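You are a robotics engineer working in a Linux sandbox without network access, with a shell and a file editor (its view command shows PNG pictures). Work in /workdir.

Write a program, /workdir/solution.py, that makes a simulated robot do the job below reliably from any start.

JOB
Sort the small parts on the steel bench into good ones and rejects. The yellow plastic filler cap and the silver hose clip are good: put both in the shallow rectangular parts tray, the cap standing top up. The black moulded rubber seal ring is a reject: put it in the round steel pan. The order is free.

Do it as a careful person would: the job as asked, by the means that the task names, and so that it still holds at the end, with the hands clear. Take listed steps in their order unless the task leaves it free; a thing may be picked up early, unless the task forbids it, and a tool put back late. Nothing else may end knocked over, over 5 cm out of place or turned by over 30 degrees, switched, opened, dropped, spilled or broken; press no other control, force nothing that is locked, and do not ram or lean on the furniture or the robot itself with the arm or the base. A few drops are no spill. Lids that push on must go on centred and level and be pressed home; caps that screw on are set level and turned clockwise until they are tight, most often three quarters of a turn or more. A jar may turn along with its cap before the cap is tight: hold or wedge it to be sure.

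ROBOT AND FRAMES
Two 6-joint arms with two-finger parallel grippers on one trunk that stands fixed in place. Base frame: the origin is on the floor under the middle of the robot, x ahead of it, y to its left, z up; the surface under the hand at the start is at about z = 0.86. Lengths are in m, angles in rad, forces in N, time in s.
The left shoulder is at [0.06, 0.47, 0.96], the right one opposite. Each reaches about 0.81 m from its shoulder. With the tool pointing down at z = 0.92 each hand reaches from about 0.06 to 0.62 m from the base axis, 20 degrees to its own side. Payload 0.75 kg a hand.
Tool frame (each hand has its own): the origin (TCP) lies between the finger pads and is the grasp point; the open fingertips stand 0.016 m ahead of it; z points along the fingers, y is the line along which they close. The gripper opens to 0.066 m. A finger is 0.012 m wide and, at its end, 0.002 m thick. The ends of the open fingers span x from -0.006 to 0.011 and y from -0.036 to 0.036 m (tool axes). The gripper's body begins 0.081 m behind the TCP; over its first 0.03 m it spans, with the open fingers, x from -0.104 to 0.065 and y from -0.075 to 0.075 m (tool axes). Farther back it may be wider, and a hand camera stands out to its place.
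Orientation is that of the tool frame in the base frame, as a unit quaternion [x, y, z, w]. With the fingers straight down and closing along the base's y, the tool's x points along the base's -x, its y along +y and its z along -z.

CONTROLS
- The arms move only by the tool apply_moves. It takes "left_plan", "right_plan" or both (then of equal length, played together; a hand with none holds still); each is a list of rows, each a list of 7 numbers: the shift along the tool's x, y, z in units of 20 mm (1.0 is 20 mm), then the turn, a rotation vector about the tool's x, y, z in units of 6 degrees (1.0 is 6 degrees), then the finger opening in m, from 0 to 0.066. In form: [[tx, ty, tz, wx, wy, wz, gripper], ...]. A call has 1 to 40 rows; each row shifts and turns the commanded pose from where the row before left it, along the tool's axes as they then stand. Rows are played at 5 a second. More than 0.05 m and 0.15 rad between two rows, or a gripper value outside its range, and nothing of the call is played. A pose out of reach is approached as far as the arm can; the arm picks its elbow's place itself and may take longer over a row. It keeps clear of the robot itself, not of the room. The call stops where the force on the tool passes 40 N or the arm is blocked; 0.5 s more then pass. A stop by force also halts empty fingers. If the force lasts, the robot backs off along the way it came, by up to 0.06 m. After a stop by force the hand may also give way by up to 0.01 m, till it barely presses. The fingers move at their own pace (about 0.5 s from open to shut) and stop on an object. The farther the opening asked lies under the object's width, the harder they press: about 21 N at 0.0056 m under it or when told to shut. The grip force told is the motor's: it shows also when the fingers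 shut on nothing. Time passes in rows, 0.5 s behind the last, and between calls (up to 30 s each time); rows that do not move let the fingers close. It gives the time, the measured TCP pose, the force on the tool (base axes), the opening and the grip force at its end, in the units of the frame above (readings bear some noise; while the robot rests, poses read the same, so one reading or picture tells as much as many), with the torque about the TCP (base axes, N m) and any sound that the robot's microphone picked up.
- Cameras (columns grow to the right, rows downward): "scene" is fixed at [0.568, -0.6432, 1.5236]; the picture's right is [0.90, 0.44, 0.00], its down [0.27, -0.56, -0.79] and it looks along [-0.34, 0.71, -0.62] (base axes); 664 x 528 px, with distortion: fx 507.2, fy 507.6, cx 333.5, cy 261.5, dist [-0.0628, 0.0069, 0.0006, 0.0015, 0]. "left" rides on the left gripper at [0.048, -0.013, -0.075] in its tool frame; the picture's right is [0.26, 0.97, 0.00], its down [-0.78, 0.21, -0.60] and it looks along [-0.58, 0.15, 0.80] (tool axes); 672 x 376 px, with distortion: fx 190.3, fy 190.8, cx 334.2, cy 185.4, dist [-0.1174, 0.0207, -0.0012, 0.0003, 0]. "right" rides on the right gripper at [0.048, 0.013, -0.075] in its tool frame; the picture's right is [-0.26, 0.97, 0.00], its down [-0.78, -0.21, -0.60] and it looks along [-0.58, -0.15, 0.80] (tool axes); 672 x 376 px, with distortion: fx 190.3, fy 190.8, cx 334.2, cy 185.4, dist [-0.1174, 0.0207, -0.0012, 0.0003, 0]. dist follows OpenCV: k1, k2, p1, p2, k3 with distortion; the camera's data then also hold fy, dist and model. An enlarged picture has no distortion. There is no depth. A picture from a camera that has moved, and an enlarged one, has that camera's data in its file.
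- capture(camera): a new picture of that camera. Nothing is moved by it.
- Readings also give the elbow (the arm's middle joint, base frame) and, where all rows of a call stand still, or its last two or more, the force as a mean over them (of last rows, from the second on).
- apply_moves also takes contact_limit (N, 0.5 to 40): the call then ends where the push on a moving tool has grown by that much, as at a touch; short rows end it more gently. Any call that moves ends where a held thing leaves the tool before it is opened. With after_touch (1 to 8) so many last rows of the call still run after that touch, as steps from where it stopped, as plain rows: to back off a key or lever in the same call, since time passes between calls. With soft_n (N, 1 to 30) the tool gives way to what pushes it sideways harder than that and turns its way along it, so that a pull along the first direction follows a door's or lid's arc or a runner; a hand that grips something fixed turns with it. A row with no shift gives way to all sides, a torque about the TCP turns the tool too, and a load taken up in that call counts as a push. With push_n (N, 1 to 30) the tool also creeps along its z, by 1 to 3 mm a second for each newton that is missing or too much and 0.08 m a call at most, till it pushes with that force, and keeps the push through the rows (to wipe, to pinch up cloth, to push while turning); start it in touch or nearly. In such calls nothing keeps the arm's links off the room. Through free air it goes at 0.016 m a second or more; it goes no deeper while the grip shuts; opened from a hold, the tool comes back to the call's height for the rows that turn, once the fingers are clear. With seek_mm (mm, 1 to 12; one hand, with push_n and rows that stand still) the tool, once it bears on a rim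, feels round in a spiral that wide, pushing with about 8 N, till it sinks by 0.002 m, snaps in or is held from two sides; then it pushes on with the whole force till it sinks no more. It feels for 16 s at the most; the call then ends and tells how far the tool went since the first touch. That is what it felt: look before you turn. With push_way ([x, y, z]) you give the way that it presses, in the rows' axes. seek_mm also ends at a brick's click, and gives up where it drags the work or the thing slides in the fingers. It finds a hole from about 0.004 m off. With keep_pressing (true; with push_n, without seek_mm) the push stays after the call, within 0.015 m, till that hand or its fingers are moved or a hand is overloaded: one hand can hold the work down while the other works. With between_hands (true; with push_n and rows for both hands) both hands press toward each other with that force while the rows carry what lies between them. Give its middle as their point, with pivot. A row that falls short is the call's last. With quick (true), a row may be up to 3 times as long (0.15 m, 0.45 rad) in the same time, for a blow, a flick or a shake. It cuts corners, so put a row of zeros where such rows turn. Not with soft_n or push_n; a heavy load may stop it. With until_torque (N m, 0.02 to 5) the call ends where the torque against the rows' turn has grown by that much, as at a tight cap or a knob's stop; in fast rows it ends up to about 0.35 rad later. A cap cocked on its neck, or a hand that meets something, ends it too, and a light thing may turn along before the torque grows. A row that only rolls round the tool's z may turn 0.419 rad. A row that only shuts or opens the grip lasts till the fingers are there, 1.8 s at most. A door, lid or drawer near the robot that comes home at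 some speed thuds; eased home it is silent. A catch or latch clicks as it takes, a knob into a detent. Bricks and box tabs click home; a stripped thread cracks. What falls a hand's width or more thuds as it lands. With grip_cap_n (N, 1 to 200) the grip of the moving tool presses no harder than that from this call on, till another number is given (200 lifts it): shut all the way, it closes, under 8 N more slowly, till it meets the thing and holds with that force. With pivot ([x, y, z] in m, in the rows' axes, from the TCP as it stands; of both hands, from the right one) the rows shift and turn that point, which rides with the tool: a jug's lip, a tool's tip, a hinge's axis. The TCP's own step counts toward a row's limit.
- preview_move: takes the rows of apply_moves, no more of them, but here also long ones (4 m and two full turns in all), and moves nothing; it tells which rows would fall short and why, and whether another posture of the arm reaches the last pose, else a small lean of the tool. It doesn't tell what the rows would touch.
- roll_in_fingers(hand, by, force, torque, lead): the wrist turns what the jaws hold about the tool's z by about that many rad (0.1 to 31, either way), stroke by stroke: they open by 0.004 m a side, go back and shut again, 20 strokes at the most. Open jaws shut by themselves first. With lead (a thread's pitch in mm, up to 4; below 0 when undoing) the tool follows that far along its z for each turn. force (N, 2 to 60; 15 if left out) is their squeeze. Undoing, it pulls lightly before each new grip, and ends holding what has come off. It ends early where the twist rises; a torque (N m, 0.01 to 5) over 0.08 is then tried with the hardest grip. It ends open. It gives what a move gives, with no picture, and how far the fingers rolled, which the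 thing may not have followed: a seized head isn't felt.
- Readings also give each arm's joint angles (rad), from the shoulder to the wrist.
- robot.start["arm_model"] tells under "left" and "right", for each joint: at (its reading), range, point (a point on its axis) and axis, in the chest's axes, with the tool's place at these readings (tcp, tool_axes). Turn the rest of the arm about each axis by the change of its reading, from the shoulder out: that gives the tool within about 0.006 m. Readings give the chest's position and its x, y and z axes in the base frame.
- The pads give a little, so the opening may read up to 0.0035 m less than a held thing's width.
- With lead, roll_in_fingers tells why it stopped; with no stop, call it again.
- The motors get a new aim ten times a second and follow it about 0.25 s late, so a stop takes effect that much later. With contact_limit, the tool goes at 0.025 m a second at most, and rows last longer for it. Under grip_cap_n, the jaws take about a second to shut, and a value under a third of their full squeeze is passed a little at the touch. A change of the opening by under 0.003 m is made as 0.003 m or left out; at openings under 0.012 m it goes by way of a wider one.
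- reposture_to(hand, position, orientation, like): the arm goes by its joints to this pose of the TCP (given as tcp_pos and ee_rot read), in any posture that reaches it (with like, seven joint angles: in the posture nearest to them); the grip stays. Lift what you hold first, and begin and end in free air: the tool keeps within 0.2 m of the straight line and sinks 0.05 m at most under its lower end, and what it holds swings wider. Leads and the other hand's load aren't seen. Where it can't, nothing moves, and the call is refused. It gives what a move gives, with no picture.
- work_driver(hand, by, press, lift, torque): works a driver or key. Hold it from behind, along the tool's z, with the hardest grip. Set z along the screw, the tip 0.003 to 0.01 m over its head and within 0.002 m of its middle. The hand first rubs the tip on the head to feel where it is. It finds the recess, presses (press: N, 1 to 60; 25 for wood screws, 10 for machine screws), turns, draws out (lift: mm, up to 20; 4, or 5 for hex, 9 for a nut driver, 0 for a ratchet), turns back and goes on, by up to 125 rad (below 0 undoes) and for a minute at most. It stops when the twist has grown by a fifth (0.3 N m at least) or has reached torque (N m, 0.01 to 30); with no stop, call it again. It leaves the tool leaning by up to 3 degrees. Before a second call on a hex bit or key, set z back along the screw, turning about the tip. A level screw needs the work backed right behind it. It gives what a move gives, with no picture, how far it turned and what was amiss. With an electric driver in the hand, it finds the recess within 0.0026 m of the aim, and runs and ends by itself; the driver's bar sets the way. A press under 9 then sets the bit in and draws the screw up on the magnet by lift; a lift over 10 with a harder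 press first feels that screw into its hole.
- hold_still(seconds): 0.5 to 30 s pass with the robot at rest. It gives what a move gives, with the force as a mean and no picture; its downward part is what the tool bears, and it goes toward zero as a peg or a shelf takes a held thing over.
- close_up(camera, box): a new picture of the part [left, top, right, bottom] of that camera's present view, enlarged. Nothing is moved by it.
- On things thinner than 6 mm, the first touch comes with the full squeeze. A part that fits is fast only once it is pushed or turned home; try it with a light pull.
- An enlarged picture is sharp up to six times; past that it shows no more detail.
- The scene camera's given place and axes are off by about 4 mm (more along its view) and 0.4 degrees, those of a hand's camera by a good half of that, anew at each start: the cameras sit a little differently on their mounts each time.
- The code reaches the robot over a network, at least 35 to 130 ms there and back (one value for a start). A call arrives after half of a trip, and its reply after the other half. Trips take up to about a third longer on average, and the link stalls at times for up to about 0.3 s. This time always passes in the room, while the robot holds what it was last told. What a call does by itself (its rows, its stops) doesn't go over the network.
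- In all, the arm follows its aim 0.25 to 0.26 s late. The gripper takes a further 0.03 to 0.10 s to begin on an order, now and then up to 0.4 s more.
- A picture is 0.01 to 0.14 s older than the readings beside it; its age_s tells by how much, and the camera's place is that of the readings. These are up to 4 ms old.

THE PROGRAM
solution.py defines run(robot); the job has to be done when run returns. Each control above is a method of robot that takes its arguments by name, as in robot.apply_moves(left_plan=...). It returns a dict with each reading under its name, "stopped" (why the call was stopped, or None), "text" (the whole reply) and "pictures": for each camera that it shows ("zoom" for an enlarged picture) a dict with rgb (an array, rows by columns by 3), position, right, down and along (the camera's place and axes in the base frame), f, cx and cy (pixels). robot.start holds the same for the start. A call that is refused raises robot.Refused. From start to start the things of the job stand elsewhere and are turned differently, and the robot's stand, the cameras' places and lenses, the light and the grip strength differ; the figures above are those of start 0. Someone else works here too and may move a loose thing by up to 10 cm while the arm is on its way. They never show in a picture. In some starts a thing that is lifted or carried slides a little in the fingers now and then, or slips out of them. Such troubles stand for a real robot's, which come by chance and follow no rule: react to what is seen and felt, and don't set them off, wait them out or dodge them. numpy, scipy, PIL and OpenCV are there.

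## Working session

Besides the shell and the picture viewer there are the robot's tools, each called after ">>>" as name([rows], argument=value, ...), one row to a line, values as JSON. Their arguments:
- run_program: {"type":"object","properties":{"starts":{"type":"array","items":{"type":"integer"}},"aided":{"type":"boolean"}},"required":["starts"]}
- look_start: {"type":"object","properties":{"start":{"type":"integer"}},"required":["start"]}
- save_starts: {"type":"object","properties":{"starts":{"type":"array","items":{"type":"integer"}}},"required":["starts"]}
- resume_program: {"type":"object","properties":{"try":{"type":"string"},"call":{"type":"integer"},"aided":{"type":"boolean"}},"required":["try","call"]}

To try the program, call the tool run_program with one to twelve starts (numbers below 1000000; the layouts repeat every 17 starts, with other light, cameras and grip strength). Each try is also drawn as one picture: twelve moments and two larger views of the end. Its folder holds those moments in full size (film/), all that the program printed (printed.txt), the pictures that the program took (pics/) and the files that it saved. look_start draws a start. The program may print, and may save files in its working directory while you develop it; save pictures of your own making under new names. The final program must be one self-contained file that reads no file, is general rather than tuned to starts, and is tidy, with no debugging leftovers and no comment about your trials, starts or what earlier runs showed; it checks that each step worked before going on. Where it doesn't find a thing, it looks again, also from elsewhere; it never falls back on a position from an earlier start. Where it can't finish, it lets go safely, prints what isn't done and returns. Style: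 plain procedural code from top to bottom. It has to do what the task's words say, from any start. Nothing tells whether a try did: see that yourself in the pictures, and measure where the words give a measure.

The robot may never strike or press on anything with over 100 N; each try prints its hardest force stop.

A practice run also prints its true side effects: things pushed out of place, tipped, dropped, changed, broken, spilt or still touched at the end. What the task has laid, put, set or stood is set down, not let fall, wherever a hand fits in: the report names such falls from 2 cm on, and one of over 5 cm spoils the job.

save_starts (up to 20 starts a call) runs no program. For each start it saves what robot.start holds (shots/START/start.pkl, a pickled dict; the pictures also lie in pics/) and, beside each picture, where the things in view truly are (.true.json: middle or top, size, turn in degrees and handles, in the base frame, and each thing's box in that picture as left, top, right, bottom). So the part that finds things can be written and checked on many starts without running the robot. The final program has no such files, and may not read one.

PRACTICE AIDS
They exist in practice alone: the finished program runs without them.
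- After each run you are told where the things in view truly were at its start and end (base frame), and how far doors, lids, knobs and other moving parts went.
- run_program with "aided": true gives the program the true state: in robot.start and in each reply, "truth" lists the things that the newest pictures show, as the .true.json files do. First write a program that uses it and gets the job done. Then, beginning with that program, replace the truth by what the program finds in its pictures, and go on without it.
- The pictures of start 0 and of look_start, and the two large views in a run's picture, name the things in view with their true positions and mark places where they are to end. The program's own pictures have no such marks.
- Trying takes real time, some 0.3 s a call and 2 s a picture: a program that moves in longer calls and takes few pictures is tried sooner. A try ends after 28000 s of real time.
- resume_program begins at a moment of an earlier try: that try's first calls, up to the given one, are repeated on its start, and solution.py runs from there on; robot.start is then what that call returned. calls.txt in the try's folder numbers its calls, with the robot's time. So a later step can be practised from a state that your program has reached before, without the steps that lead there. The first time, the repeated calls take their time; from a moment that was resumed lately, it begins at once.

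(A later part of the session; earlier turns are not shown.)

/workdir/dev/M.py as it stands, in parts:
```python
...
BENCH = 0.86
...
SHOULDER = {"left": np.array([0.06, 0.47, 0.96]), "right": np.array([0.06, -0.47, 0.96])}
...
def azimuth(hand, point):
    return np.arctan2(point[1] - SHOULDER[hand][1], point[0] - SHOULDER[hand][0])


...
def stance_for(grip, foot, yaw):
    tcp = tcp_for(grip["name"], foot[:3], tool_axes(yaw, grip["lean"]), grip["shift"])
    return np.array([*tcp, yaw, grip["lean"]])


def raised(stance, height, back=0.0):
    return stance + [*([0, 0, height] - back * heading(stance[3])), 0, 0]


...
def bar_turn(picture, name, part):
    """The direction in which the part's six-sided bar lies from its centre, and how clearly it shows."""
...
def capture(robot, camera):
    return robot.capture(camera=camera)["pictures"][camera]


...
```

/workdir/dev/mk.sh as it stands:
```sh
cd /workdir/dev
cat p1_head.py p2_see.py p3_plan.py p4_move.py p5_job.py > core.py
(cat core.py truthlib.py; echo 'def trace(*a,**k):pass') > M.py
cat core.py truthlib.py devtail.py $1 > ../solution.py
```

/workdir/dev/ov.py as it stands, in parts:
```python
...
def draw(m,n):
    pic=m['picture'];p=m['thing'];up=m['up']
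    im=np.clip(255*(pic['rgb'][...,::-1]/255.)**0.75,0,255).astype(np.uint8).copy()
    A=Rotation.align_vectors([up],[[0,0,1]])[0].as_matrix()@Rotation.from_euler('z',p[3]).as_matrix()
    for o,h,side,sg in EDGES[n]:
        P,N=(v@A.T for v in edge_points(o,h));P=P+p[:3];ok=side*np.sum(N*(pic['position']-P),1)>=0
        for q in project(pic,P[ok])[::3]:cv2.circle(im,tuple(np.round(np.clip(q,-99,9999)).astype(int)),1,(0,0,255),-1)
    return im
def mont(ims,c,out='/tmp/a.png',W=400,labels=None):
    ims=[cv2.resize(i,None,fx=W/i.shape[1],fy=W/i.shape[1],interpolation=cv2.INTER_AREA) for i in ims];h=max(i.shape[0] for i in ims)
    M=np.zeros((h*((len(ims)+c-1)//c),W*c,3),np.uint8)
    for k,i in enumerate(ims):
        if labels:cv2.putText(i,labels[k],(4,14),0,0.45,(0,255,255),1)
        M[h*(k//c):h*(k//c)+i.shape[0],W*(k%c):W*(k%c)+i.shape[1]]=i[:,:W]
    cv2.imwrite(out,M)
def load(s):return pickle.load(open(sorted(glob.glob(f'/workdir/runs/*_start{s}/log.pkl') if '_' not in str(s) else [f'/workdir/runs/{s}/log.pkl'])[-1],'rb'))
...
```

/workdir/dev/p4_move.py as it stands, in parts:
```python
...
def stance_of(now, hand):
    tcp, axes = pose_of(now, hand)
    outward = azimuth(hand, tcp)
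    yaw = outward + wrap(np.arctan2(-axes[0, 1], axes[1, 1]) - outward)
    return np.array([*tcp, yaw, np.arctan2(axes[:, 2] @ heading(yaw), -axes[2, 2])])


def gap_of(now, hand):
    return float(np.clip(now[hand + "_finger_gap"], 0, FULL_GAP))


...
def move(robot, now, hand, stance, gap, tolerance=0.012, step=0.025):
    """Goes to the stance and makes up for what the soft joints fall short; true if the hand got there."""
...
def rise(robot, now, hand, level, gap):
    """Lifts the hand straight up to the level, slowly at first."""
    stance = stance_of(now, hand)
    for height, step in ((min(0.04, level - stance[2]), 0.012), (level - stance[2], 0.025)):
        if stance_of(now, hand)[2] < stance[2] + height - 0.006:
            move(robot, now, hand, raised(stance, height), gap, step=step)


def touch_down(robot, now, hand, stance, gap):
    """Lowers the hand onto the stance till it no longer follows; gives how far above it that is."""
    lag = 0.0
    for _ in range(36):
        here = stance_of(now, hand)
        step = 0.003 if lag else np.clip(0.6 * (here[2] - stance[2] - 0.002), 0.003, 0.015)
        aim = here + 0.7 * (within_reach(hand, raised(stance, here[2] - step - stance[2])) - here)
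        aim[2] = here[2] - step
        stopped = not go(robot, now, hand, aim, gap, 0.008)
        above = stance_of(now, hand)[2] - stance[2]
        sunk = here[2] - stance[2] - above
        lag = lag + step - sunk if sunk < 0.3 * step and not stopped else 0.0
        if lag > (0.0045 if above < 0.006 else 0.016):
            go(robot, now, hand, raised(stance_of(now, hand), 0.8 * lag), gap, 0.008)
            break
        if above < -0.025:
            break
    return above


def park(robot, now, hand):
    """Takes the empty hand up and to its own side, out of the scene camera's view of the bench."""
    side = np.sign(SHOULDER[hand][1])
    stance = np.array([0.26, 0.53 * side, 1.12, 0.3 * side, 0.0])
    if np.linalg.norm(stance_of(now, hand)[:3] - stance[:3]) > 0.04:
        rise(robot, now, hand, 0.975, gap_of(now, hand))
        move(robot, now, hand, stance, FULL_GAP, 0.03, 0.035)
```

```bash
cd /workdir/dev; python rep.py 008
```

```text
008_start202 
    @6.2 cap->tray r5 c0.1 .96 .95 T5.3 G46.1 s.65 s.44(0,20,0) S5.2,46.1 .96 
    @63.9 clip->tray r10 c1.2 .93 .94 T6.3 G41.8 s.60 s.57 S3.4,41.8 .91 
    @123.8 seal->pan l15 c2.6 .79 .69 T0.2 G8.6 s.59 s.59 .41 S2.7,8.3 .89
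008_start203 
    @6.0 clip->tray r10 c0.3 .91 .91 T4.0 G32.8 s.67 s.67 S4.4,32.4 .92 
    @59.9 seal->pan l5 c0.9 .76 .70 T3.4 G10.8 s.75 s.74 .36 S5.9,10.4 .90 
    @115.3 cap->tray r20 c1.1 .95 .01 N 
    @145.1 cap->tray r20 c1.1 .95 .95 T3.8 G46.1 s.69 s.69 S4.6,46.1 .87
008_start204 
    @6.2 clip->tray r10 c0.4 .89 .88 T2.9 G32.8 s.68 s.69 S2.9,32.8 .91 
    @64.2 seal->pan l5 c0.9 .82 .70 T-0.8 G8.8 s.73 s.73 .41 S3.3,8.4 .88 
    @124.2 cap->tray r20 c1.1 .95 .95 T2.4 G45.6 [LOST t160.2 +6s z0.956] FFalse 
    @169.1 cap->tray r20 c1.2 .90 .90 T-7.4 G45.6 s.72 s.73 S-7.2,45.6 .81
008_start205 
    @6.0 seal->pan l0 c0.9 .92 .69 T-4.2 G8.6 s.61 s.61 .46 S0.4,8.5 .91 
    @64.7 cap->tray l25 c1.9 .94 .94 T-2.6 G45.5 s.68 s.69 S-2.0,45.5 .84 
    @123.6 clip->tray r35 c3.6 .93(-6,-19,-15) .11 N 
    @155.0 clip->tray r30 c2.5 .92 .92 T4.9 G32.4 s.61 s.62 S9.1,32.4 .90
008_start206 
    @3.6 cap->tray l10 c0.5 .95 .95 T4.6 G47.2 s.80 s.65(0,-37,0) S5.9,47.2 .96 
    @65.4 seal->pan l0 c0.9 .76 .11 N 
    @95.4 seal->pan l0 c0.9 .70 .67 T8.0 N 
    @135.2 seal->pan l0 c0.9 .70 .66 T8.5 N 
    @179.9 seal->pan l0 c0.9 .72 .66 T8.3 N 
    @220.4 seal->pan l0 c0.9 .80 .72 T1.7 G8.6 s.74 s.75 .57 [STOP t271.8 +22s z0.879] S7.1,8.6 .91 
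    @287.9 clip->tray l25 c1.2 .85 .83 T5.9 G32.4 s.79 s.63(0,-38,0) S4.4,32.4 .60
008_start207 
    @4.0 cap->tray r0 c0.0 .96(15,19,0) N 
    @29.6 cap->tray r5 c0.1 .97 .95 T0.9 G45.8 s.77 s.73 S0.9,45.8 .97 
    @85.0 clip->tray r10 c0.4 .96 .92 T1.8 G32.8 s.77 s.75 S1.6,32.8 .95 
    @139.2 seal->pan l15 c2.0 .72 .69 T1.5 G12.2 s.73 s.75 .43 S4.2,12.0 .96
008_start209 
    @3.6 seal->pan l0 c0.9 .97 .79 T-1.9 G11.2 s.66 s.66 .59 S3.6,11.2 .84 
    @64.8 cap->tray l20 c1.6 .94 .95 T-0.4 G45.9 s.74 s.75 S-3.7,45.7 .62 
    @125.2 clip->tray l35 c2.7 .89 .87 T-0.7 G32.6 s.75 s.74 S-1.8,32.5 .64
008_start210 
    @5.7 cap->tray r0 c0.0 .96 .03 N 
    @37.5 cap->tray r0 c0.0 .97 .96 T1.7 G45.6 s.75 s.76 S2.2,45.6 .97 
    @93.6 clip->tray r5 c0.4 .91 .91 T1.9 G34.5 s.72 s.73 S1.9,34.5 .90 
    @149.5 seal->pan l15 c2.8 .63 .69 T-4.1 G12.0 s.69 s.67 .40 S-1.3,11.8 .85
008_start212 
    @6.0 seal->pan l5 c1.0 .76 .71 T-0.2 G10.6 s.65 s.66 .44 S5.6,10.3 .86 
    @62.1 clip->tray r25 c2.2 .89 .20 N 
    @92.5 cap->tray r25 c3.2 .94 .94 T-2.8 G46.4 s.76 s.76 S0.3,46.4 .87 
    @148.0 clip->tray r45 c4.7 .90 .89 T1.9 G32.3 s.78 s.68(1,20,0) S1.7,32.3 .87
008_start213 
    @6.1 clip->tray r10 c0.3 .90 .90 T3.9 G32.4 s.75 s.77 S3.3,32.4 .90 
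    @62.4 seal->pan l0 c0.9 .83 .66 T-2.6 G8.6 s.68 s.68 .50 S1.0,8.6 .92 
    @123.1 cap->tray r20 c1.1 .94 .95 T2.9 G45.2 s.70 s.71 S3.7,45.2 .70
008_start214 
    @3.8 seal->pan l0 c0.9 .62 .73 T0.4 G10.5 s.63 s.64 .56 S4.9,10.5 .92 
    @60.2 cap->tray l20 c1.6 .95 .95 T-0.1 G46.2 s.77 s.78 S-1.7,46.2 .67 
    @114.6 clip->tray l35 c3.4 .88 .82 T0.0 G34.5 s.74 s.73 S0.4,34.5 .70
008_start215 
    @6.3 cap->tray r5 c0.3 .97 .01 N 
    @37.5 clip->tray r5 c0.4 .91 .90 [STOP t65.9 +66s z0.878] T6.9 G32.8 s.73 s.59(0,21,0) S8.1,32.5 .90 
    @103.7 seal->pan l0 c0.9 .82 .78 T-1.6 G11.2 s.41 s.44 .56 [STOP t154.2 +21s z0.882] S6.3,9.9 .96 
    @169.9 cap->tray r20 c1.0 .94 .91 T4.6 G46.3 s.63 s.64 S8.0,46.3 .64
```

```bash
cd /workdir/dev; R=../runs; grep -A60 '^@124.2 JOB' $R/008_start204/trace.txt | grep -A40 GRIP | grep -v 'CAND scene \(pan\|tray\|sponge\|seal\|clip\)' | cut -c1-130 | head -14; python - <<'E'
from ov import *
L=load(204)
for e in L:
    if e.get('name')=='cap' and e['t']>150:print(e['t'],e['tag'],e['camera'],[(t['centre'],t['tilt'],t['foot_top_z']) for t in e['raw'] if 'filler' in t['name']],np.round(e['match']['thing'],3),'%.2f'%bar_turn(e['match']['picture'],'cap',e['match']['thing'])[1])
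ims=[draw(e['match'],'cap') for e in L if e.get('name')=='cap' and e['t']>140]
L=load(206);ims+=[draw(e['match'],'seal') for e in L if e.get('name')=='seal' and e['tag']=='look' and 100<e['t']<260][-5:]
mont(ims,4)
E
awk '/^@95.4 JOB/,/NOPICK/' $R/008_start206/trace.txt | cut -c1-120;  grep -B12 -A6 'STOP' $R/008_start215/trace.txt | cut -c1-110
```

```text
@154.1 GRIP gap=45.6
    155.6 right n=4 [0.3292, -0.0781, 0.8914] gap 0.0456 F [0.5, 1.0, -10.1]  
    156.8 right n=3 [0.3318, -0.0748, 0.9193] gap 0.0456 F [-0.4, 1.3, -10.4]  
    157.6 right n=1 [0.3329, -0.0733, 0.9341] gap 0.0456 F [0.0, 1.7, -9.9]  
    160.2 right n=10 [0.4792, -0.0667, 0.9563] gap 0.0 F [0.2, -1.0, -1.5] STOP stopped in row 8 (right hand): the held thing left
    161.4 right n=3 [0.5309, -0.0645, 0.9395] gap 0.0 F [-21.7, -16.5, -4.1]  
@161.4 FAILED held=False
    163.3 right n=3 [0.531, -0.0643, 0.9397] gap 0.014 F [-14.7, -11.2, -4.6]  
    164.3 right n=2 [0.5311, -0.064, 0.9619] gap 0.014 F [-22.9, -18.0, -6.2]  
    165.3 right n=2 [0.5303, -0.0648, 0.9754] gap 0.014 F [-22.8, -18.7, -7.4]  
    169.1 right n=16 [0.2606, -0.5275, 1.1141] gap 0.0656 F [2.5, -0.3, -7.2]  
@169.1 CAND scene cap p=0.91 at [336, -59, 860] d=[0, 1, 0] tilt 0 true-err [-5, 13, 0]
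@169.1 SURVEY pan[323, 220]e[1, 10] tray[523, -71]e[3, 9] sponge[505, -254]e[-15, -4] cap[336, -59]e[-5, 13] seal[343, 221]e[2, 12
@169.1 JOB cap->tray right lean 20 yaw 56 shift 0.0 cost 0.5 total 1.2
169.1 cand scene [([0.341, -0.072, 0.873], 180, [0.86, 0.886])] [ 0.336 -0.059  0.86  -0.   ] 0.04
189.9 look right [([0.341, -0.072, 0.873], 180, [0.86, 0.886])] [ 0.343 -0.066  0.869 -0.   ] 0.06
191.6 look right [([0.341, -0.072, 0.873], 180, [0.86, 0.886])] [ 0.342 -0.066  0.868 -0.   ] 0.05
227.7 look right [([0.539, -0.073, 0.876], 180, [0.863, 0.889])] [ 0.542 -0.069  0.872 -0.   ] 0.04
231.9 cand scene [([0.539, -0.073, 0.876], 180, [0.863, 0.889])] [ 0.536 -0.06   0.863 -0.   ] 0.04
231.9 cand scene [([0.539, -0.073, 0.876], 180, [0.863, 0.889])] [ 0.583 -0.174  0.863  0.   ] 0.05
@95.4 JOB seal->pan left lean 0 yaw -54 shift -0.03 cost 0.0 total 0.9
    114.4 left n=15 [0.3372, 0.1482, 0.953] gap 0.0331 F [-9.6, 12.0, -2.9]  
@114.4 LOOK left seal p=0.70 at [311, 124, 849] d=[2, -2, -3] tilt 6 true-err [10, 12, -11]
    116.5 left n=4 [0.3409, 0.1299, 0.8915] gap 0.0331 F [2.2, -2.4, 5.3]  
    117.3 left n=1 [0.3365, 0.1381, 0.8824] gap 0.0331 F [3.6, -5.6, 3.4]  
@117.3 LOOK left seal p=0.67 at [305, 118, 850] d=[-6, -6, 1] tilt 6 true-err [4, 6, -10]
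    118.9 left n=2 [0.3365, 0.1342, 0.8792] gap 0.0331 F [2.9, -2.4, 6.6]  
    119.7 left n=1 [0.3345, 0.1342, 0.8737] gap 0.0331 F [6.9, -4.7, 12.7]  
    120.5 left n=1 [0.3345, 0.1341, 0.8737] gap 0.0331 F [2.8, -0.2, 14.3]  
    121.4 left n=1 [0.3345, 0.1341, 0.8737] gap 0.0331 F [1.4, 3.6, 15.9]  
    122.2 left n=1 [0.3345, 0.134, 0.8737] gap 0.0335 F [8.8, -1.4, 22.2]  
    123.0 left n=1 [0.3344, 0.1339, 0.8737] gap 0.0335 F [7.0, 3.2, 22.2]  
    123.8 left n=1 [0.3343, 0.1338, 0.8738] gap 0.0339 F [0.2, 13.2, 22.1]  
    124.7 left n=1 [0.3342, 0.1338, 0.8738] gap 0.0339 F [1.8, 12.3, 25.0]  
    125.7 left n=2 [0.3278, 0.1319, 0.874] gap 0.0335 F [1.8, 8.6, 8.0]  
@125.7 TOUCH above=8.0
@125.7 NOPICK 
@37.5 JOB clip->tray right lean 5 yaw 48 shift 0.0 cost 0.0 total 0.4
    56.7 right n=13 [0.3, -0.2145, 0.9603] gap 0.0559 F [-8.1, -9.1, -2.5]  
@56.7 LOOK right clip p=0.91 at [299, -199, 856] d=[-1, 3, -1] tilt 3 true-err [-3, -6, -4]
    58.6 right n=4 [0.3057, -0.1917, 0.9015] gap 0.0559 F [2.1, 1.4, 6.4]  
    59.5 right n=1 [0.3014, -0.1946, 0.8957] gap 0.0559 F [3.3, 1.7, 5.4]  
@59.5 LOOK right clip p=0.90 at [304, -202, 855] d=[4, -3, -1] tilt 2 true-err [1, -8, -5]
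    61.0 right n=2 [0.3021, -0.1972, 0.8827] gap 0.0559 F [1.6, 2.1, 6.6]  
    61.8 right n=1 [0.3045, -0.1987, 0.8785] gap 0.0559 F [0.9, 3.1, 12.1]  
    62.6 right n=1 [0.3048, -0.1985, 0.8784] gap 0.0562 F [1.0, 1.6, 20.8]  
    63.4 right n=1 [0.305, -0.1985, 0.8784] gap 0.0562 F [-1.2, -1.2, 27.5]  
    64.2 right n=1 [0.3053, -0.1986, 0.8788] gap 0.0564 F [-8.6, -8.0, 30.9]  
    65.0 right n=1 [0.3053, -0.1986, 0.8788] gap 0.0562 F [-4.4, -4.0, 38.3]  
    65.9 right n=1 [0.3048, -0.1986, 0.8788] gap 0.0559 F [-0.6, 0.9, 3.3] STOP stopped in row 1 (right hand):
    66.7 right n=1 [0.3048, -0.1986, 0.8789] gap 0.0562 F [-2.8, -3.4, 6.6]  
    67.5 right n=1 [0.3049, -0.1986, 0.8789] gap 0.0562 F [-7.0, -8.9, 9.8]  
    68.3 right n=1 [0.305, -0.1986, 0.8789] gap 0.0562 F [-4.9, -6.3, 16.2]  
    69.1 right n=1 [0.3051, -0.1986, 0.8789] gap 0.0562 F [-10.7, -9.6, 19.9]  
    69.9 right n=1 [0.3051, -0.1985, 0.8788] gap 0.0562 F [-12.9, -10.9, 25.9]  
    70.7 right n=1 [0.3053, -0.1986, 0.8787] gap 0.0562 F [-11.2, -9.0, 33.5]  
--
    142.6 left n=1 [0.3911, 0.3311, 0.9666] gap 0.0099 F [1.6, 0.3, 6.0]  
    143.6 left n=2 [0.3913, 0.3298, 0.9525] gap 0.0099 F [3.8, 0.1, 7.5]  
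    144.6 left n=2 [0.3921, 0.3298, 0.9372] gap 0.0099 F [3.0, 0.2, 7.2]  
    145.6 left n=2 [0.3912, 0.329, 0.9219] gap 0.0099 F [3.0, -2.5, 6.7]  
    146.6 left n=2 [0.3911, 0.3292, 0.9072] gap 0.0099 F [3.5, -1.3, 6.7]  
    147.6 left n=2 [0.3914, 0.3294, 0.892] gap 0.0099 F [3.5, -1.4, 6.1]  
    148.8 left n=2 [0.3919, 0.3307, 0.8837] gap 0.0099 F [2.9, -1.2, 8.3]  
    149.8 left n=1 [0.3922, 0.3309, 0.8827] gap 0.0099 F [-2.4, 1.7, 12.6]  
    150.6 left n=1 [0.3925, 0.331, 0.882] gap 0.0099 F [1.0, 1.3, 17.5]  
    151.4 left n=1 [0.3931, 0.3306, 0.8816] gap 0.0099 F [2.5, 0.7, 22.9]  
    152.2 left n=1 [0.3934, 0.3305, 0.8814] gap 0.0099 F [1.2, 1.6, 28.1]  
    153.0 left n=1 [0.3936, 0.3303, 0.8813] gap 0.0099 F [0.9, 2.6, 34.5]  
    154.2 left n=1 [0.3939, 0.33, 0.882] gap 0.0099 F [0.4, -1.0, 4.0] STOP stopped in row 1 (left hand): the 
    155.0 left n=1 [0.3938, 0.3298, 0.882] gap 0.0099 F [0.0, 0.1, 6.0]  
    155.8 left n=1 [0.3938, 0.3298, 0.882] gap 0.0099 F [-3.6, 1.8, 5.6]  
    156.6 left n=1 [0.3938, 0.3298, 0.8818] gap 0.0099 F [-4.8, 2.3, 9.8]  
    157.4 left n=1 [0.3938, 0.3298, 0.8817] gap 0.0099 F [5.2, -2.2, 19.1]  
    158.3 left n=1 [0.3938, 0.3297, 0.8816] gap 0.0099 F [2.7, 0.4, 19.1]  
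    159.1 left n=1 [0.3937, 0.3297, 0.8815] gap 0.0099 F [-1.4, 1.9, 20.9]  
```

View /tmp/a.png

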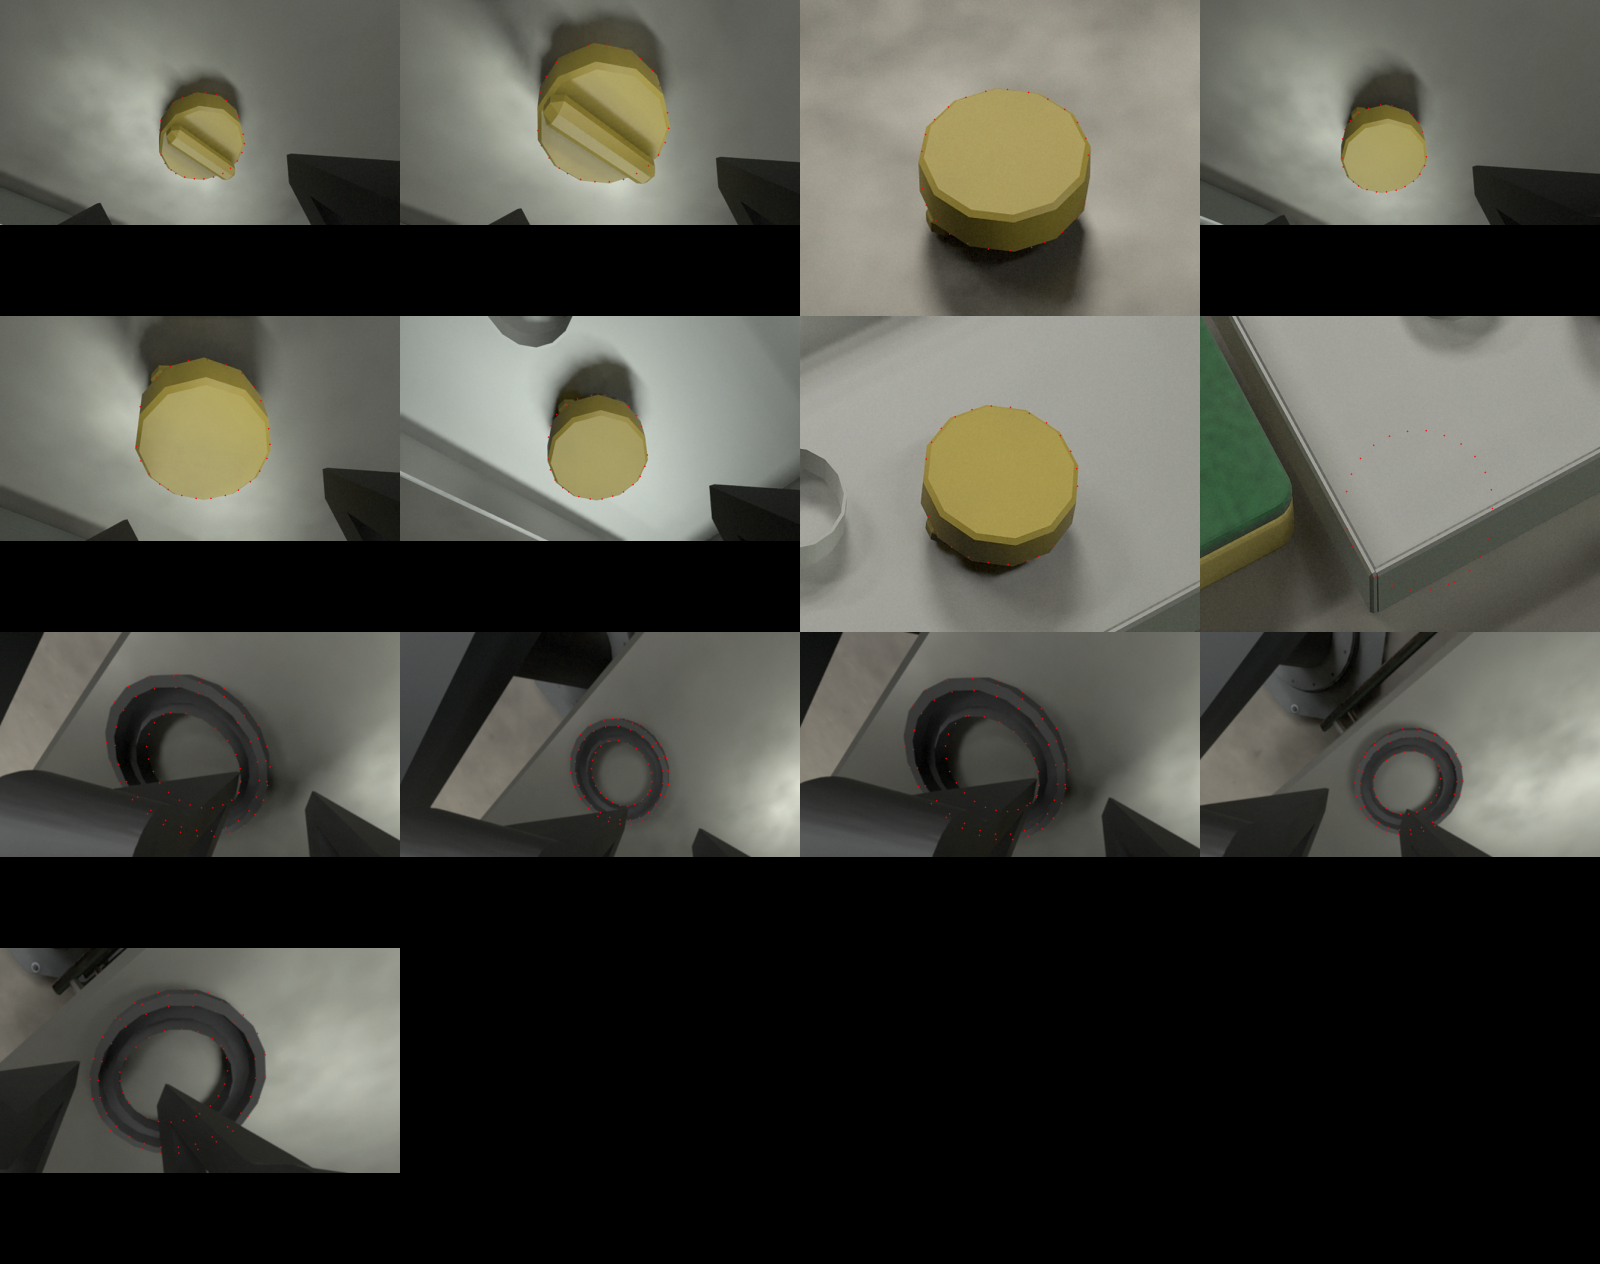

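```bash
cd /workdir/dev; python - <<'E'
import pickle
s=pickle.load(open('/workdir/shots/0/start.pkl','rb'))
for j in s['arm_model']['right']['joints'] if 'joints' in s['arm_model']['right'] else s['arm_model']['right'].items():print(j)
E
python - <<'E'
def sub(f,a,b):
    s=open(f).read();assert s.count(a)==1,(f,a,s.count(a));open(f,'w').write(s.replace(a,b))
sub('/workdir/dev/p4_move.py','''        lag = lag + step - sunk if sunk < 0.3 * step and not stopped else 0.0
        if lag > (0.0045 if above < 0.006 else 0.016):
''','''        pressing = now[hand + "_wrist_force"][2] > 16
        if stopped and (lag or gap_of(now, hand) < 0.003):
            break
        lag = lag + step - sunk if sunk < 0.3 * step and not stopped else 0.0
        if lag > (0.0045 if above < 0.006 or pressing else 0.016):
''')
E
cat > x_lean.py <<'E'

def _run(robot):
    now=dict(robot.start);h='right'
    for hh in SHOULDER:park(robot,now,hh)
    P=np.array([0.33,-0.22,BENCH])
    for lean in(0,-30,-40,-50,-60,40,50,60,70):
        yaw=azimuth(h,P) if lean<=0 else 0.2
        st=stance_for(dict(name='clip',lean=np.radians(lean),shift=0),P+([0,0,0] if lean<=0 else [0.06,0,0]),yaw)
        ok=move(robot,now,h,raised(st,0.09),0.03,0.01)
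        a=touch_down(robot,now,h,st,0.03)
        print(lean,ok,'above %.1f'%(a*1000),'lean %.0f'%np.degrees(stance_of(now,h)[4]),now[h+'_joint angles'])
        if lean in(-50,60):capture(robot,'scene')
        rise(robot,now,h,0.97,0.03)
E
sh mk.sh x_lean.py; grep -n "169\.\|16[0-9]\.[0-9] s" ../runs/008_start204/calls.txt | head; head -3 ../runs/008_start204/calls.txt
```

```text
('at', [1.0451, 0.22044, 0.0, 1.10776, -0.00017, 1.82212, 1.04493])
('range', [[-3.05433, 3.05433], [-1.81514, 1.22173], [0.0, 0.0], [0.03491, 3.10669], [-3.05433, 3.05433], [-1.8326, 2.19911], [-3.05433, 3.05433]])
('point', [[0.06, -0.47, -0.0481], [0.06, -0.47, 0.0], [0.06, -0.47, 0.0], [0.1221, -0.363, 0.2797], [0.2195, -0.195, 0.3278], [0.2682, -0.1111, 0.3518], [0.2678, -0.1119, 0.247]])
('axis', [[0.0, 0.0, 1.0], [-0.865, 0.5018, 0.0], [0.0, 0.0, 0.0], [-0.865, 0.5018, 0.0], [0.4871, 0.8397, 0.2402], [-0.865, 0.5018, -0.0001], [-0.0043, -0.0076, -1.0]])
('slides', [False, False, False, False, False, False, False])
('tcp', [0.2674, -0.1126, 0.152])
('tool_axes', [[-1.0, 0.0005, 0.0035], [0.0005, 1.0, -0.0076], [-0.0035, -0.0076, -1.0]])
134:134 160.2 s apply_moves
135:135 161.4 s apply_moves
136:136 163.3 s apply_moves
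137:137 164.3 s apply_moves
138:138 165.3 s apply_moves
139:139 169.1 s apply_moves
140:140 169.2 s capture
141:141 169.4 s close_up
142:142 169.6 s close_up
1 3.2 s apply_moves
2 6.2 s apply_moves
3 6.3 s capture
```

>>> run_program(starts=[206], aided=true)

```text
start 206: the program ran to its end; ended at 194 s after 197 calls; force stops 0; side effects: none; picture: runs/009_start206/film.png
truly, at the start (base frame, m): oil filler cap middle [0.38, 0.12, 0.873], turned -90.0 degrees; parts tray top [0.57, 0.12, 0.863], turned -90.0 degrees; 36 mm hose clip middle [0.392, -0.059, 0.866], turned 108.0 degrees; 72 mm oil seal middle [0.332, 0.206, 0.865], turned -142.0 degrees; drip pan middle [0.409, 0.472, 0.893], turned -69.0 degrees; parts tray middle [0.57, 0.12, 0.875], turned -90.0 degrees; combination spanner middle [0.58, 0.459, 0.864], turned -96.0 degrees; fitting bench bushes drawer middle [0.392, 0.21, 0.721], slid to 0.0 (shut 0.0, open 0.288)
truly, at the end (base frame, m): oil filler cap middle [0.38, 0.12, 0.873], turned -90.0 degrees; parts tray top [0.57, 0.12, 0.863], turned -90.0 degrees; 36 mm hose clip middle [0.392, -0.059, 0.866], turned 108.0 degrees; 72 mm oil seal middle [0.332, 0.206, 0.865], turned -142.0 degrees; drip pan middle [0.409, 0.472, 0.893], turned -69.0 degrees; sponge middle [0.57, -0.05, 0.876]; parts tray middle [0.57, 0.12, 0.875], turned -90.0 degrees; combination spanner middle [0.58, 0.459, 0.864], turned -96.0 degrees
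truly, parts that move: fitting bench bushes drawer slides from 0 (shut) to 288 (open) mm: 0 at the start, 0 to 0 on the way, 0 at the end
0 True above -25.1 lean -0 [0.747, 0.262, 0.0, 1.969, 0.0, 0.922, -0.002]
-30 True above -25.8 lean -30 [0.745, 0.6, 0.0, 1.504, 0.0, 1.56, -0.003]
-40 True above -19.3 lean -40 [0.745, 0.717, 0.0, 1.342, 0.002, 1.778, 0.002]
-50 True above 5.3 lean -50 [0.745, 0.803, 0.0, 1.182, 0.0, 2.025, -0.003]
-60 True above 80.8 lean -47 [0.745, 0.667, 0.0, 1.155, 0.0, 2.147, -0.003]
40 True above -25.1 lean 40 [0.843, 0.192, 0.0, 2.288, -1.401, 0.394, 1.908]
50 True above -30.4 lean 50 [0.899, 0.241, 0.0, 2.382, -1.923, 0.553, 2.477]
60 True above -27.6 lean 60 [0.955, 0.319, 0.0, 2.442, -2.164, 0.799, 2.775]
70 True above -26.8 lean 70 [0.998, 0.438, 0.0, 2.47, -2.26, 1.068, 2.946]
```

```bash
cd /workdir/dev; ls -la; cat mk.sh; wc -l p*.py; cat p1_head.py
```

```text
total 248
drwxr-xr-x 2 agent agent  4096 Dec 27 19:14 .
drwxr-xr-x 7 agent agent  4096 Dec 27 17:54 ..
-rw-r--r-- 1 agent agent 37088 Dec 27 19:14 M.py
-rw-r--r-- 1 agent agent  4281 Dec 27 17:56 aided_tail.py
-rw-r--r-- 1 agent agent 36164 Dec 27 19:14 core.py
-rw-r--r-- 1 agent agent  2425 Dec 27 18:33 devtail.py
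-rw-r--r-- 1 agent agent   654 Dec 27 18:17 dump.py
-rw-r--r-- 1 agent agent    76 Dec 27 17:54 head.py
-rw-r--r-- 1 agent agent   202 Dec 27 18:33 mk.sh
-rw-r--r-- 1 agent agent  1694 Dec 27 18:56 ov.py
-rw-r--r-- 1 agent agent  6065 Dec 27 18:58 p1_head.py
-rw-r--r-- 1 agent agent 11803 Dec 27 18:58 p2_see.py
-rw-r--r-- 1 agent agent  6349 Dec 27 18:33 p3_plan.py
-rw-r--r-- 1 agent agent  4500 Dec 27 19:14 p4_move.py
-rw-r--r-- 1 agent agent  7447 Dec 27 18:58 p5_job.py
-rw-r--r-- 1 agent agent  3139 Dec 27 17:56 part_move.py
-rw-r--r-- 1 agent agent  6724 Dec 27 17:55 part_plan.py
-rw-r--r-- 1 agent agent  9575 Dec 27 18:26 part_see.py
-rw-r--r-- 1 agent agent  1346 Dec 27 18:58 rep.py
-rw-r--r-- 1 agent agent  1144 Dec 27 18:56 t_bar.py
-rw-r--r-- 1 agent agent   733 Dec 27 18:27 t_c.py
-rw-r--r-- 1 agent agent  1218 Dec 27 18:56 t_clip.py
-rw-r--r-- 1 agent agent   771 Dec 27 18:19 t_coarse.py
-rw-r--r-- 1 agent agent   806 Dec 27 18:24 t_geo.py
-rw-r--r-- 1 agent agent  1249 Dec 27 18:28 t_goal.py
-rw-r--r-- 1 agent agent  1136 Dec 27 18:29 t_goal2.py
-rw-r--r-- 1 agent agent  1082 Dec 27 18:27 t_hand.py
-rw-r--r-- 1 agent agent  8214 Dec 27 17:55 t_plan.py
-rw-r--r-- 1 agent agent   804 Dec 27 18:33 t_plan2.py
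-rw-r--r-- 1 agent agent   513 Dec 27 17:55 t_plan_tail.py
-rw-r--r-- 1 agent agent  1165 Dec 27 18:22 t_zoom.py
-rw-r--r-- 1 agent agent   901 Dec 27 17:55 truthlib.py
-rw-r--r-- 1 agent agent   633 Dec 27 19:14 x_lean.py
cd /workdir/dev
cat p1_head.py p2_see.py p3_plan.py p4_move.py p5_job.py > core.py
(cat core.py truthlib.py; echo 'def trace(*a,**k):pass') > M.py
cat core.py truthlib.py devtail.py $1 > ../solution.py
  140 p1_head.py
  219 p2_see.py
  137 p3_plan.py
  104 p4_move.py
  172 p5_job.py
   80 part_move.py
  161 part_plan.py
  169 part_see.py
 1182 total
"""Sorts the filler cap and the hose clip into the parts tray and the seal ring into the pan.

A thing is kept as [x, y, z of its foot, yaw] and a stance of a hand as [x, y, z, yaw, lean], in the
base frame. The scene camera finds the things; the hand's own camera then takes out the arm's error.
"""
import cv2
import numpy as np
from scipy.spatial.transform import Rotation

BENCH = 0.86
WHOLE_BENCH = np.array([0.47, 0.06, BENCH]), (0.28, 0.54)
BENCH_FRONT = np.array([0.38, 0.04, BENCH]), (0.21, 0.52)
SHOULDER = {"left": np.array([0.06, 0.47, 0.96]), "right": np.array([0.06, -0.47, 0.96])}
WRIST_TO_TCP = 0.2
ARM_REACH = 0.597
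FULL_GAP = 0.066
VIEW_HEIGHT = 0.085
ROUNDS = 8

GOAL = {"cap": "tray", "clip": "tray", "seal": "pan"}
HALF_SIDES = {"tray": np.array([0.13, 0.08]), "sponge": np.array([0.045, 0.03])}
RADIUS = {"cap": 0.024, "clip": 0.018, "seal": 0.036, "pan": 0.076}
HEIGHT = {"cap": 0.026, "clip": 0.012, "seal": 0.010, "pan": 0.065, "tray": 0.030, "sponge": 0.032}
WALL_HEIGHT = {"cap": 0.015, "clip": 0.012, "seal": 0.010}
HELD_GAP = {"cap": (0.038, 0.052), "clip": (0.027, 0.052), "seal": (0.004, 0.017)}
FLOOR_THICKNESS = 0.003

# Level edges of each thing, the clearest first: radius or half sides, height, where it shows (1 on the side
# that faces the camera, -1 on the far side, 0 all round) and its step from inside out (1 down, -1 up, 0 either).
EDGES = {
    "pan": [(0.0755, 0.065, 0, 0), (0.072, 0.0, 1, 0), (0.069, 0.003, -1, 0)],
    "tray": [((0.1295, 0.0795), 0.030, 0, 0), ((0.13, 0.08), 0.0, 1, 0), ((0.128, 0.078), 0.003, -1, 0)],
    "sponge": [((0.044, 0.029), 0.032, -1, 1), ((0.045, 0.03), 0.024, 1, 1)],
    "cap": [(0.0234, 0.0, 1, 1), (0.0234, 0.0142, -1, 1)],
    "seal": [(0.0356, 0.010, 0, 0), (0.032, 0.010, 0, -1), (0.0237, 0.0, -1, 1), (0.0237, 0.009, 1, 1),
             (0.0356, 0.0, 1, -1)],
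    "clip": [(0.0172, 0.012, 0, 0), (0.0166, 0.012, -1, -1), (0.0177, 0.012, 1, 1), (0.0177, 0.0, 1, 0),
             (0.0167, 0.0, -1, 0)],
}
# The share of a thing's edges that has to show for it to count as found, and the share that leaves no doubt.
LEAST_PROOF = {"pan": 0.42, "tray": 0.42, "sponge": 0.5, "cap": 0.48, "seal": 0.54, "clip": 0.62}
SURE_PROOF = 0.76
# The cap's rib and the clip's screw housing: distance from the centre, height of the axis, half length.
BARS = {"cap": (0.0, 0.021, 0.018), "clip": (0.021, 0.006, 0.011)}


# ---------------------------------------------------------------- geometry

def heading(yaw):
    return np.array([np.cos(yaw), np.sin(yaw), 0.0])


def wrap(angle):
    return (angle + np.pi) % (2 * np.pi) - np.pi


def circle(count):
    return np.array([heading(a) for a in np.linspace(0, 2 * np.pi, count, endpoint=False)])


def shifted(things, shift):
    return {name: thing + [*shift, 0] for name, thing in things.items()}


def without(things, name):
    return {other: thing for other, thing in things.items() if other != name}


def outside_by(name, thing, points):
    """Horizontal distance of points from a thing's outline, negative inside."""
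    c, s = np.cos(thing[3]), np.sin(thing[3])
    local = (np.asarray(points)[..., :2] - thing[:2]) @ np.array([[c, -s], [s, c]])
    if name in HALF_SIDES:
        return (np.abs(local) - HALF_SIDES[name]).max(-1)
    distance = np.linalg.norm(local, axis=-1) - RADIUS[name]
    if name == "clip":
        distance = np.minimum(distance, (np.abs(local - [0.023, 0]) - [0.005, 0.011]).max(-1))
    return distance


def lies_in(things, name, vessel):
    return name in things and vessel in things and outside_by(vessel, things[vessel], things[name]) < 0.008 - RADIUS[name]


def clearance(points, things):
    """The least room between each set of points and the things."""
    room = np.full(points.shape[:-2], 1.0)
    for name, thing in things.items():
        aside = outside_by(name, thing, points)
        if name in GOAL.values():
            aside = np.abs(aside + 0.002) - 0.002
        above = points[..., 2] - thing[2] - HEIGHT[name]
        room = np.minimum(room, np.maximum(aside, above).min(-1))
    return room


def tool_axes(yaw, lean):
    """The tool pointing down and leaning forward, with its camera's side turned away from the heading."""
    return Rotation.from_euler("ZY", [yaw, -lean]).as_matrix() @ np.diag([-1.0, 1.0, -1.0])


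def azimuth(hand, point):
    return np.arctan2(point[1] - SHOULDER[hand][1], point[0] - SHOULDER[hand][0])


def stretch(hand, tcp, axes):
    return np.linalg.norm(tcp - WRIST_TO_TCP * axes[:, 2] - SHOULDER[hand], axis=-1)


def gripper_points(gap):
    """Points on the fingers and on the front of the gripper's body, in tool axes."""
    points = [(x, y, -0.081) for x in (-0.03, 0.04) for y in np.linspace(-0.075, 0.075, 9)]
    points += [(x, y, -0.078) for x in (-0.104, -0.07, 0.052, 0.065) for y in (-0.025, 0, 0.025)]
    for back in np.linspace(0, 0.09, 16):
        near, far = np.interp(back, [0, 0.066], [0.011, 0.034]), np.interp(back, [0, 0.066], [-0.004, -0.018])
        thickness = np.interp(back, [0, 0.046], [0.003, 0.022])
        points += [(x, side * (gap / 2 + thickness), 0.016 - back) for x in (near, far) for side in (1, -1)]
    return np.array(points)


def tcp_for(name, foot, axes, shift):
    """Where the TCP is when the pads hold the part by its wall and the fingertips reach down to its foot."""
    tip_depth = max(-axes[2] @ [x, 0, 0.016] for x in (0.0, 0.009))
    pad = axes @ [0.004, shift, 0]
    pad += axes[:, 2] * (WALL_HEIGHT[name] / 2 - tip_depth - pad[2]) / axes[2, 2]
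    return foot + [-pad[0], -pad[1], tip_depth]


def stance_for(grip, foot, yaw):
    tcp = tcp_for(grip["name"], foot[:3], tool_axes(yaw, grip["lean"]), grip["shift"])
    return np.array([*tcp, yaw, grip["lean"]])


def raised(stance, height, back=0.0):
    return stance + [*([0, 0, height] - back * heading(stance[3])), 0, 0]


def view_stance(stance):
    """Drawn back along the fingers to above everything on the bench, where the camera shows the part whole."""
    return raised(stance, VIEW_HEIGHT, VIEW_HEIGHT * np.tan(stance[4]))
```

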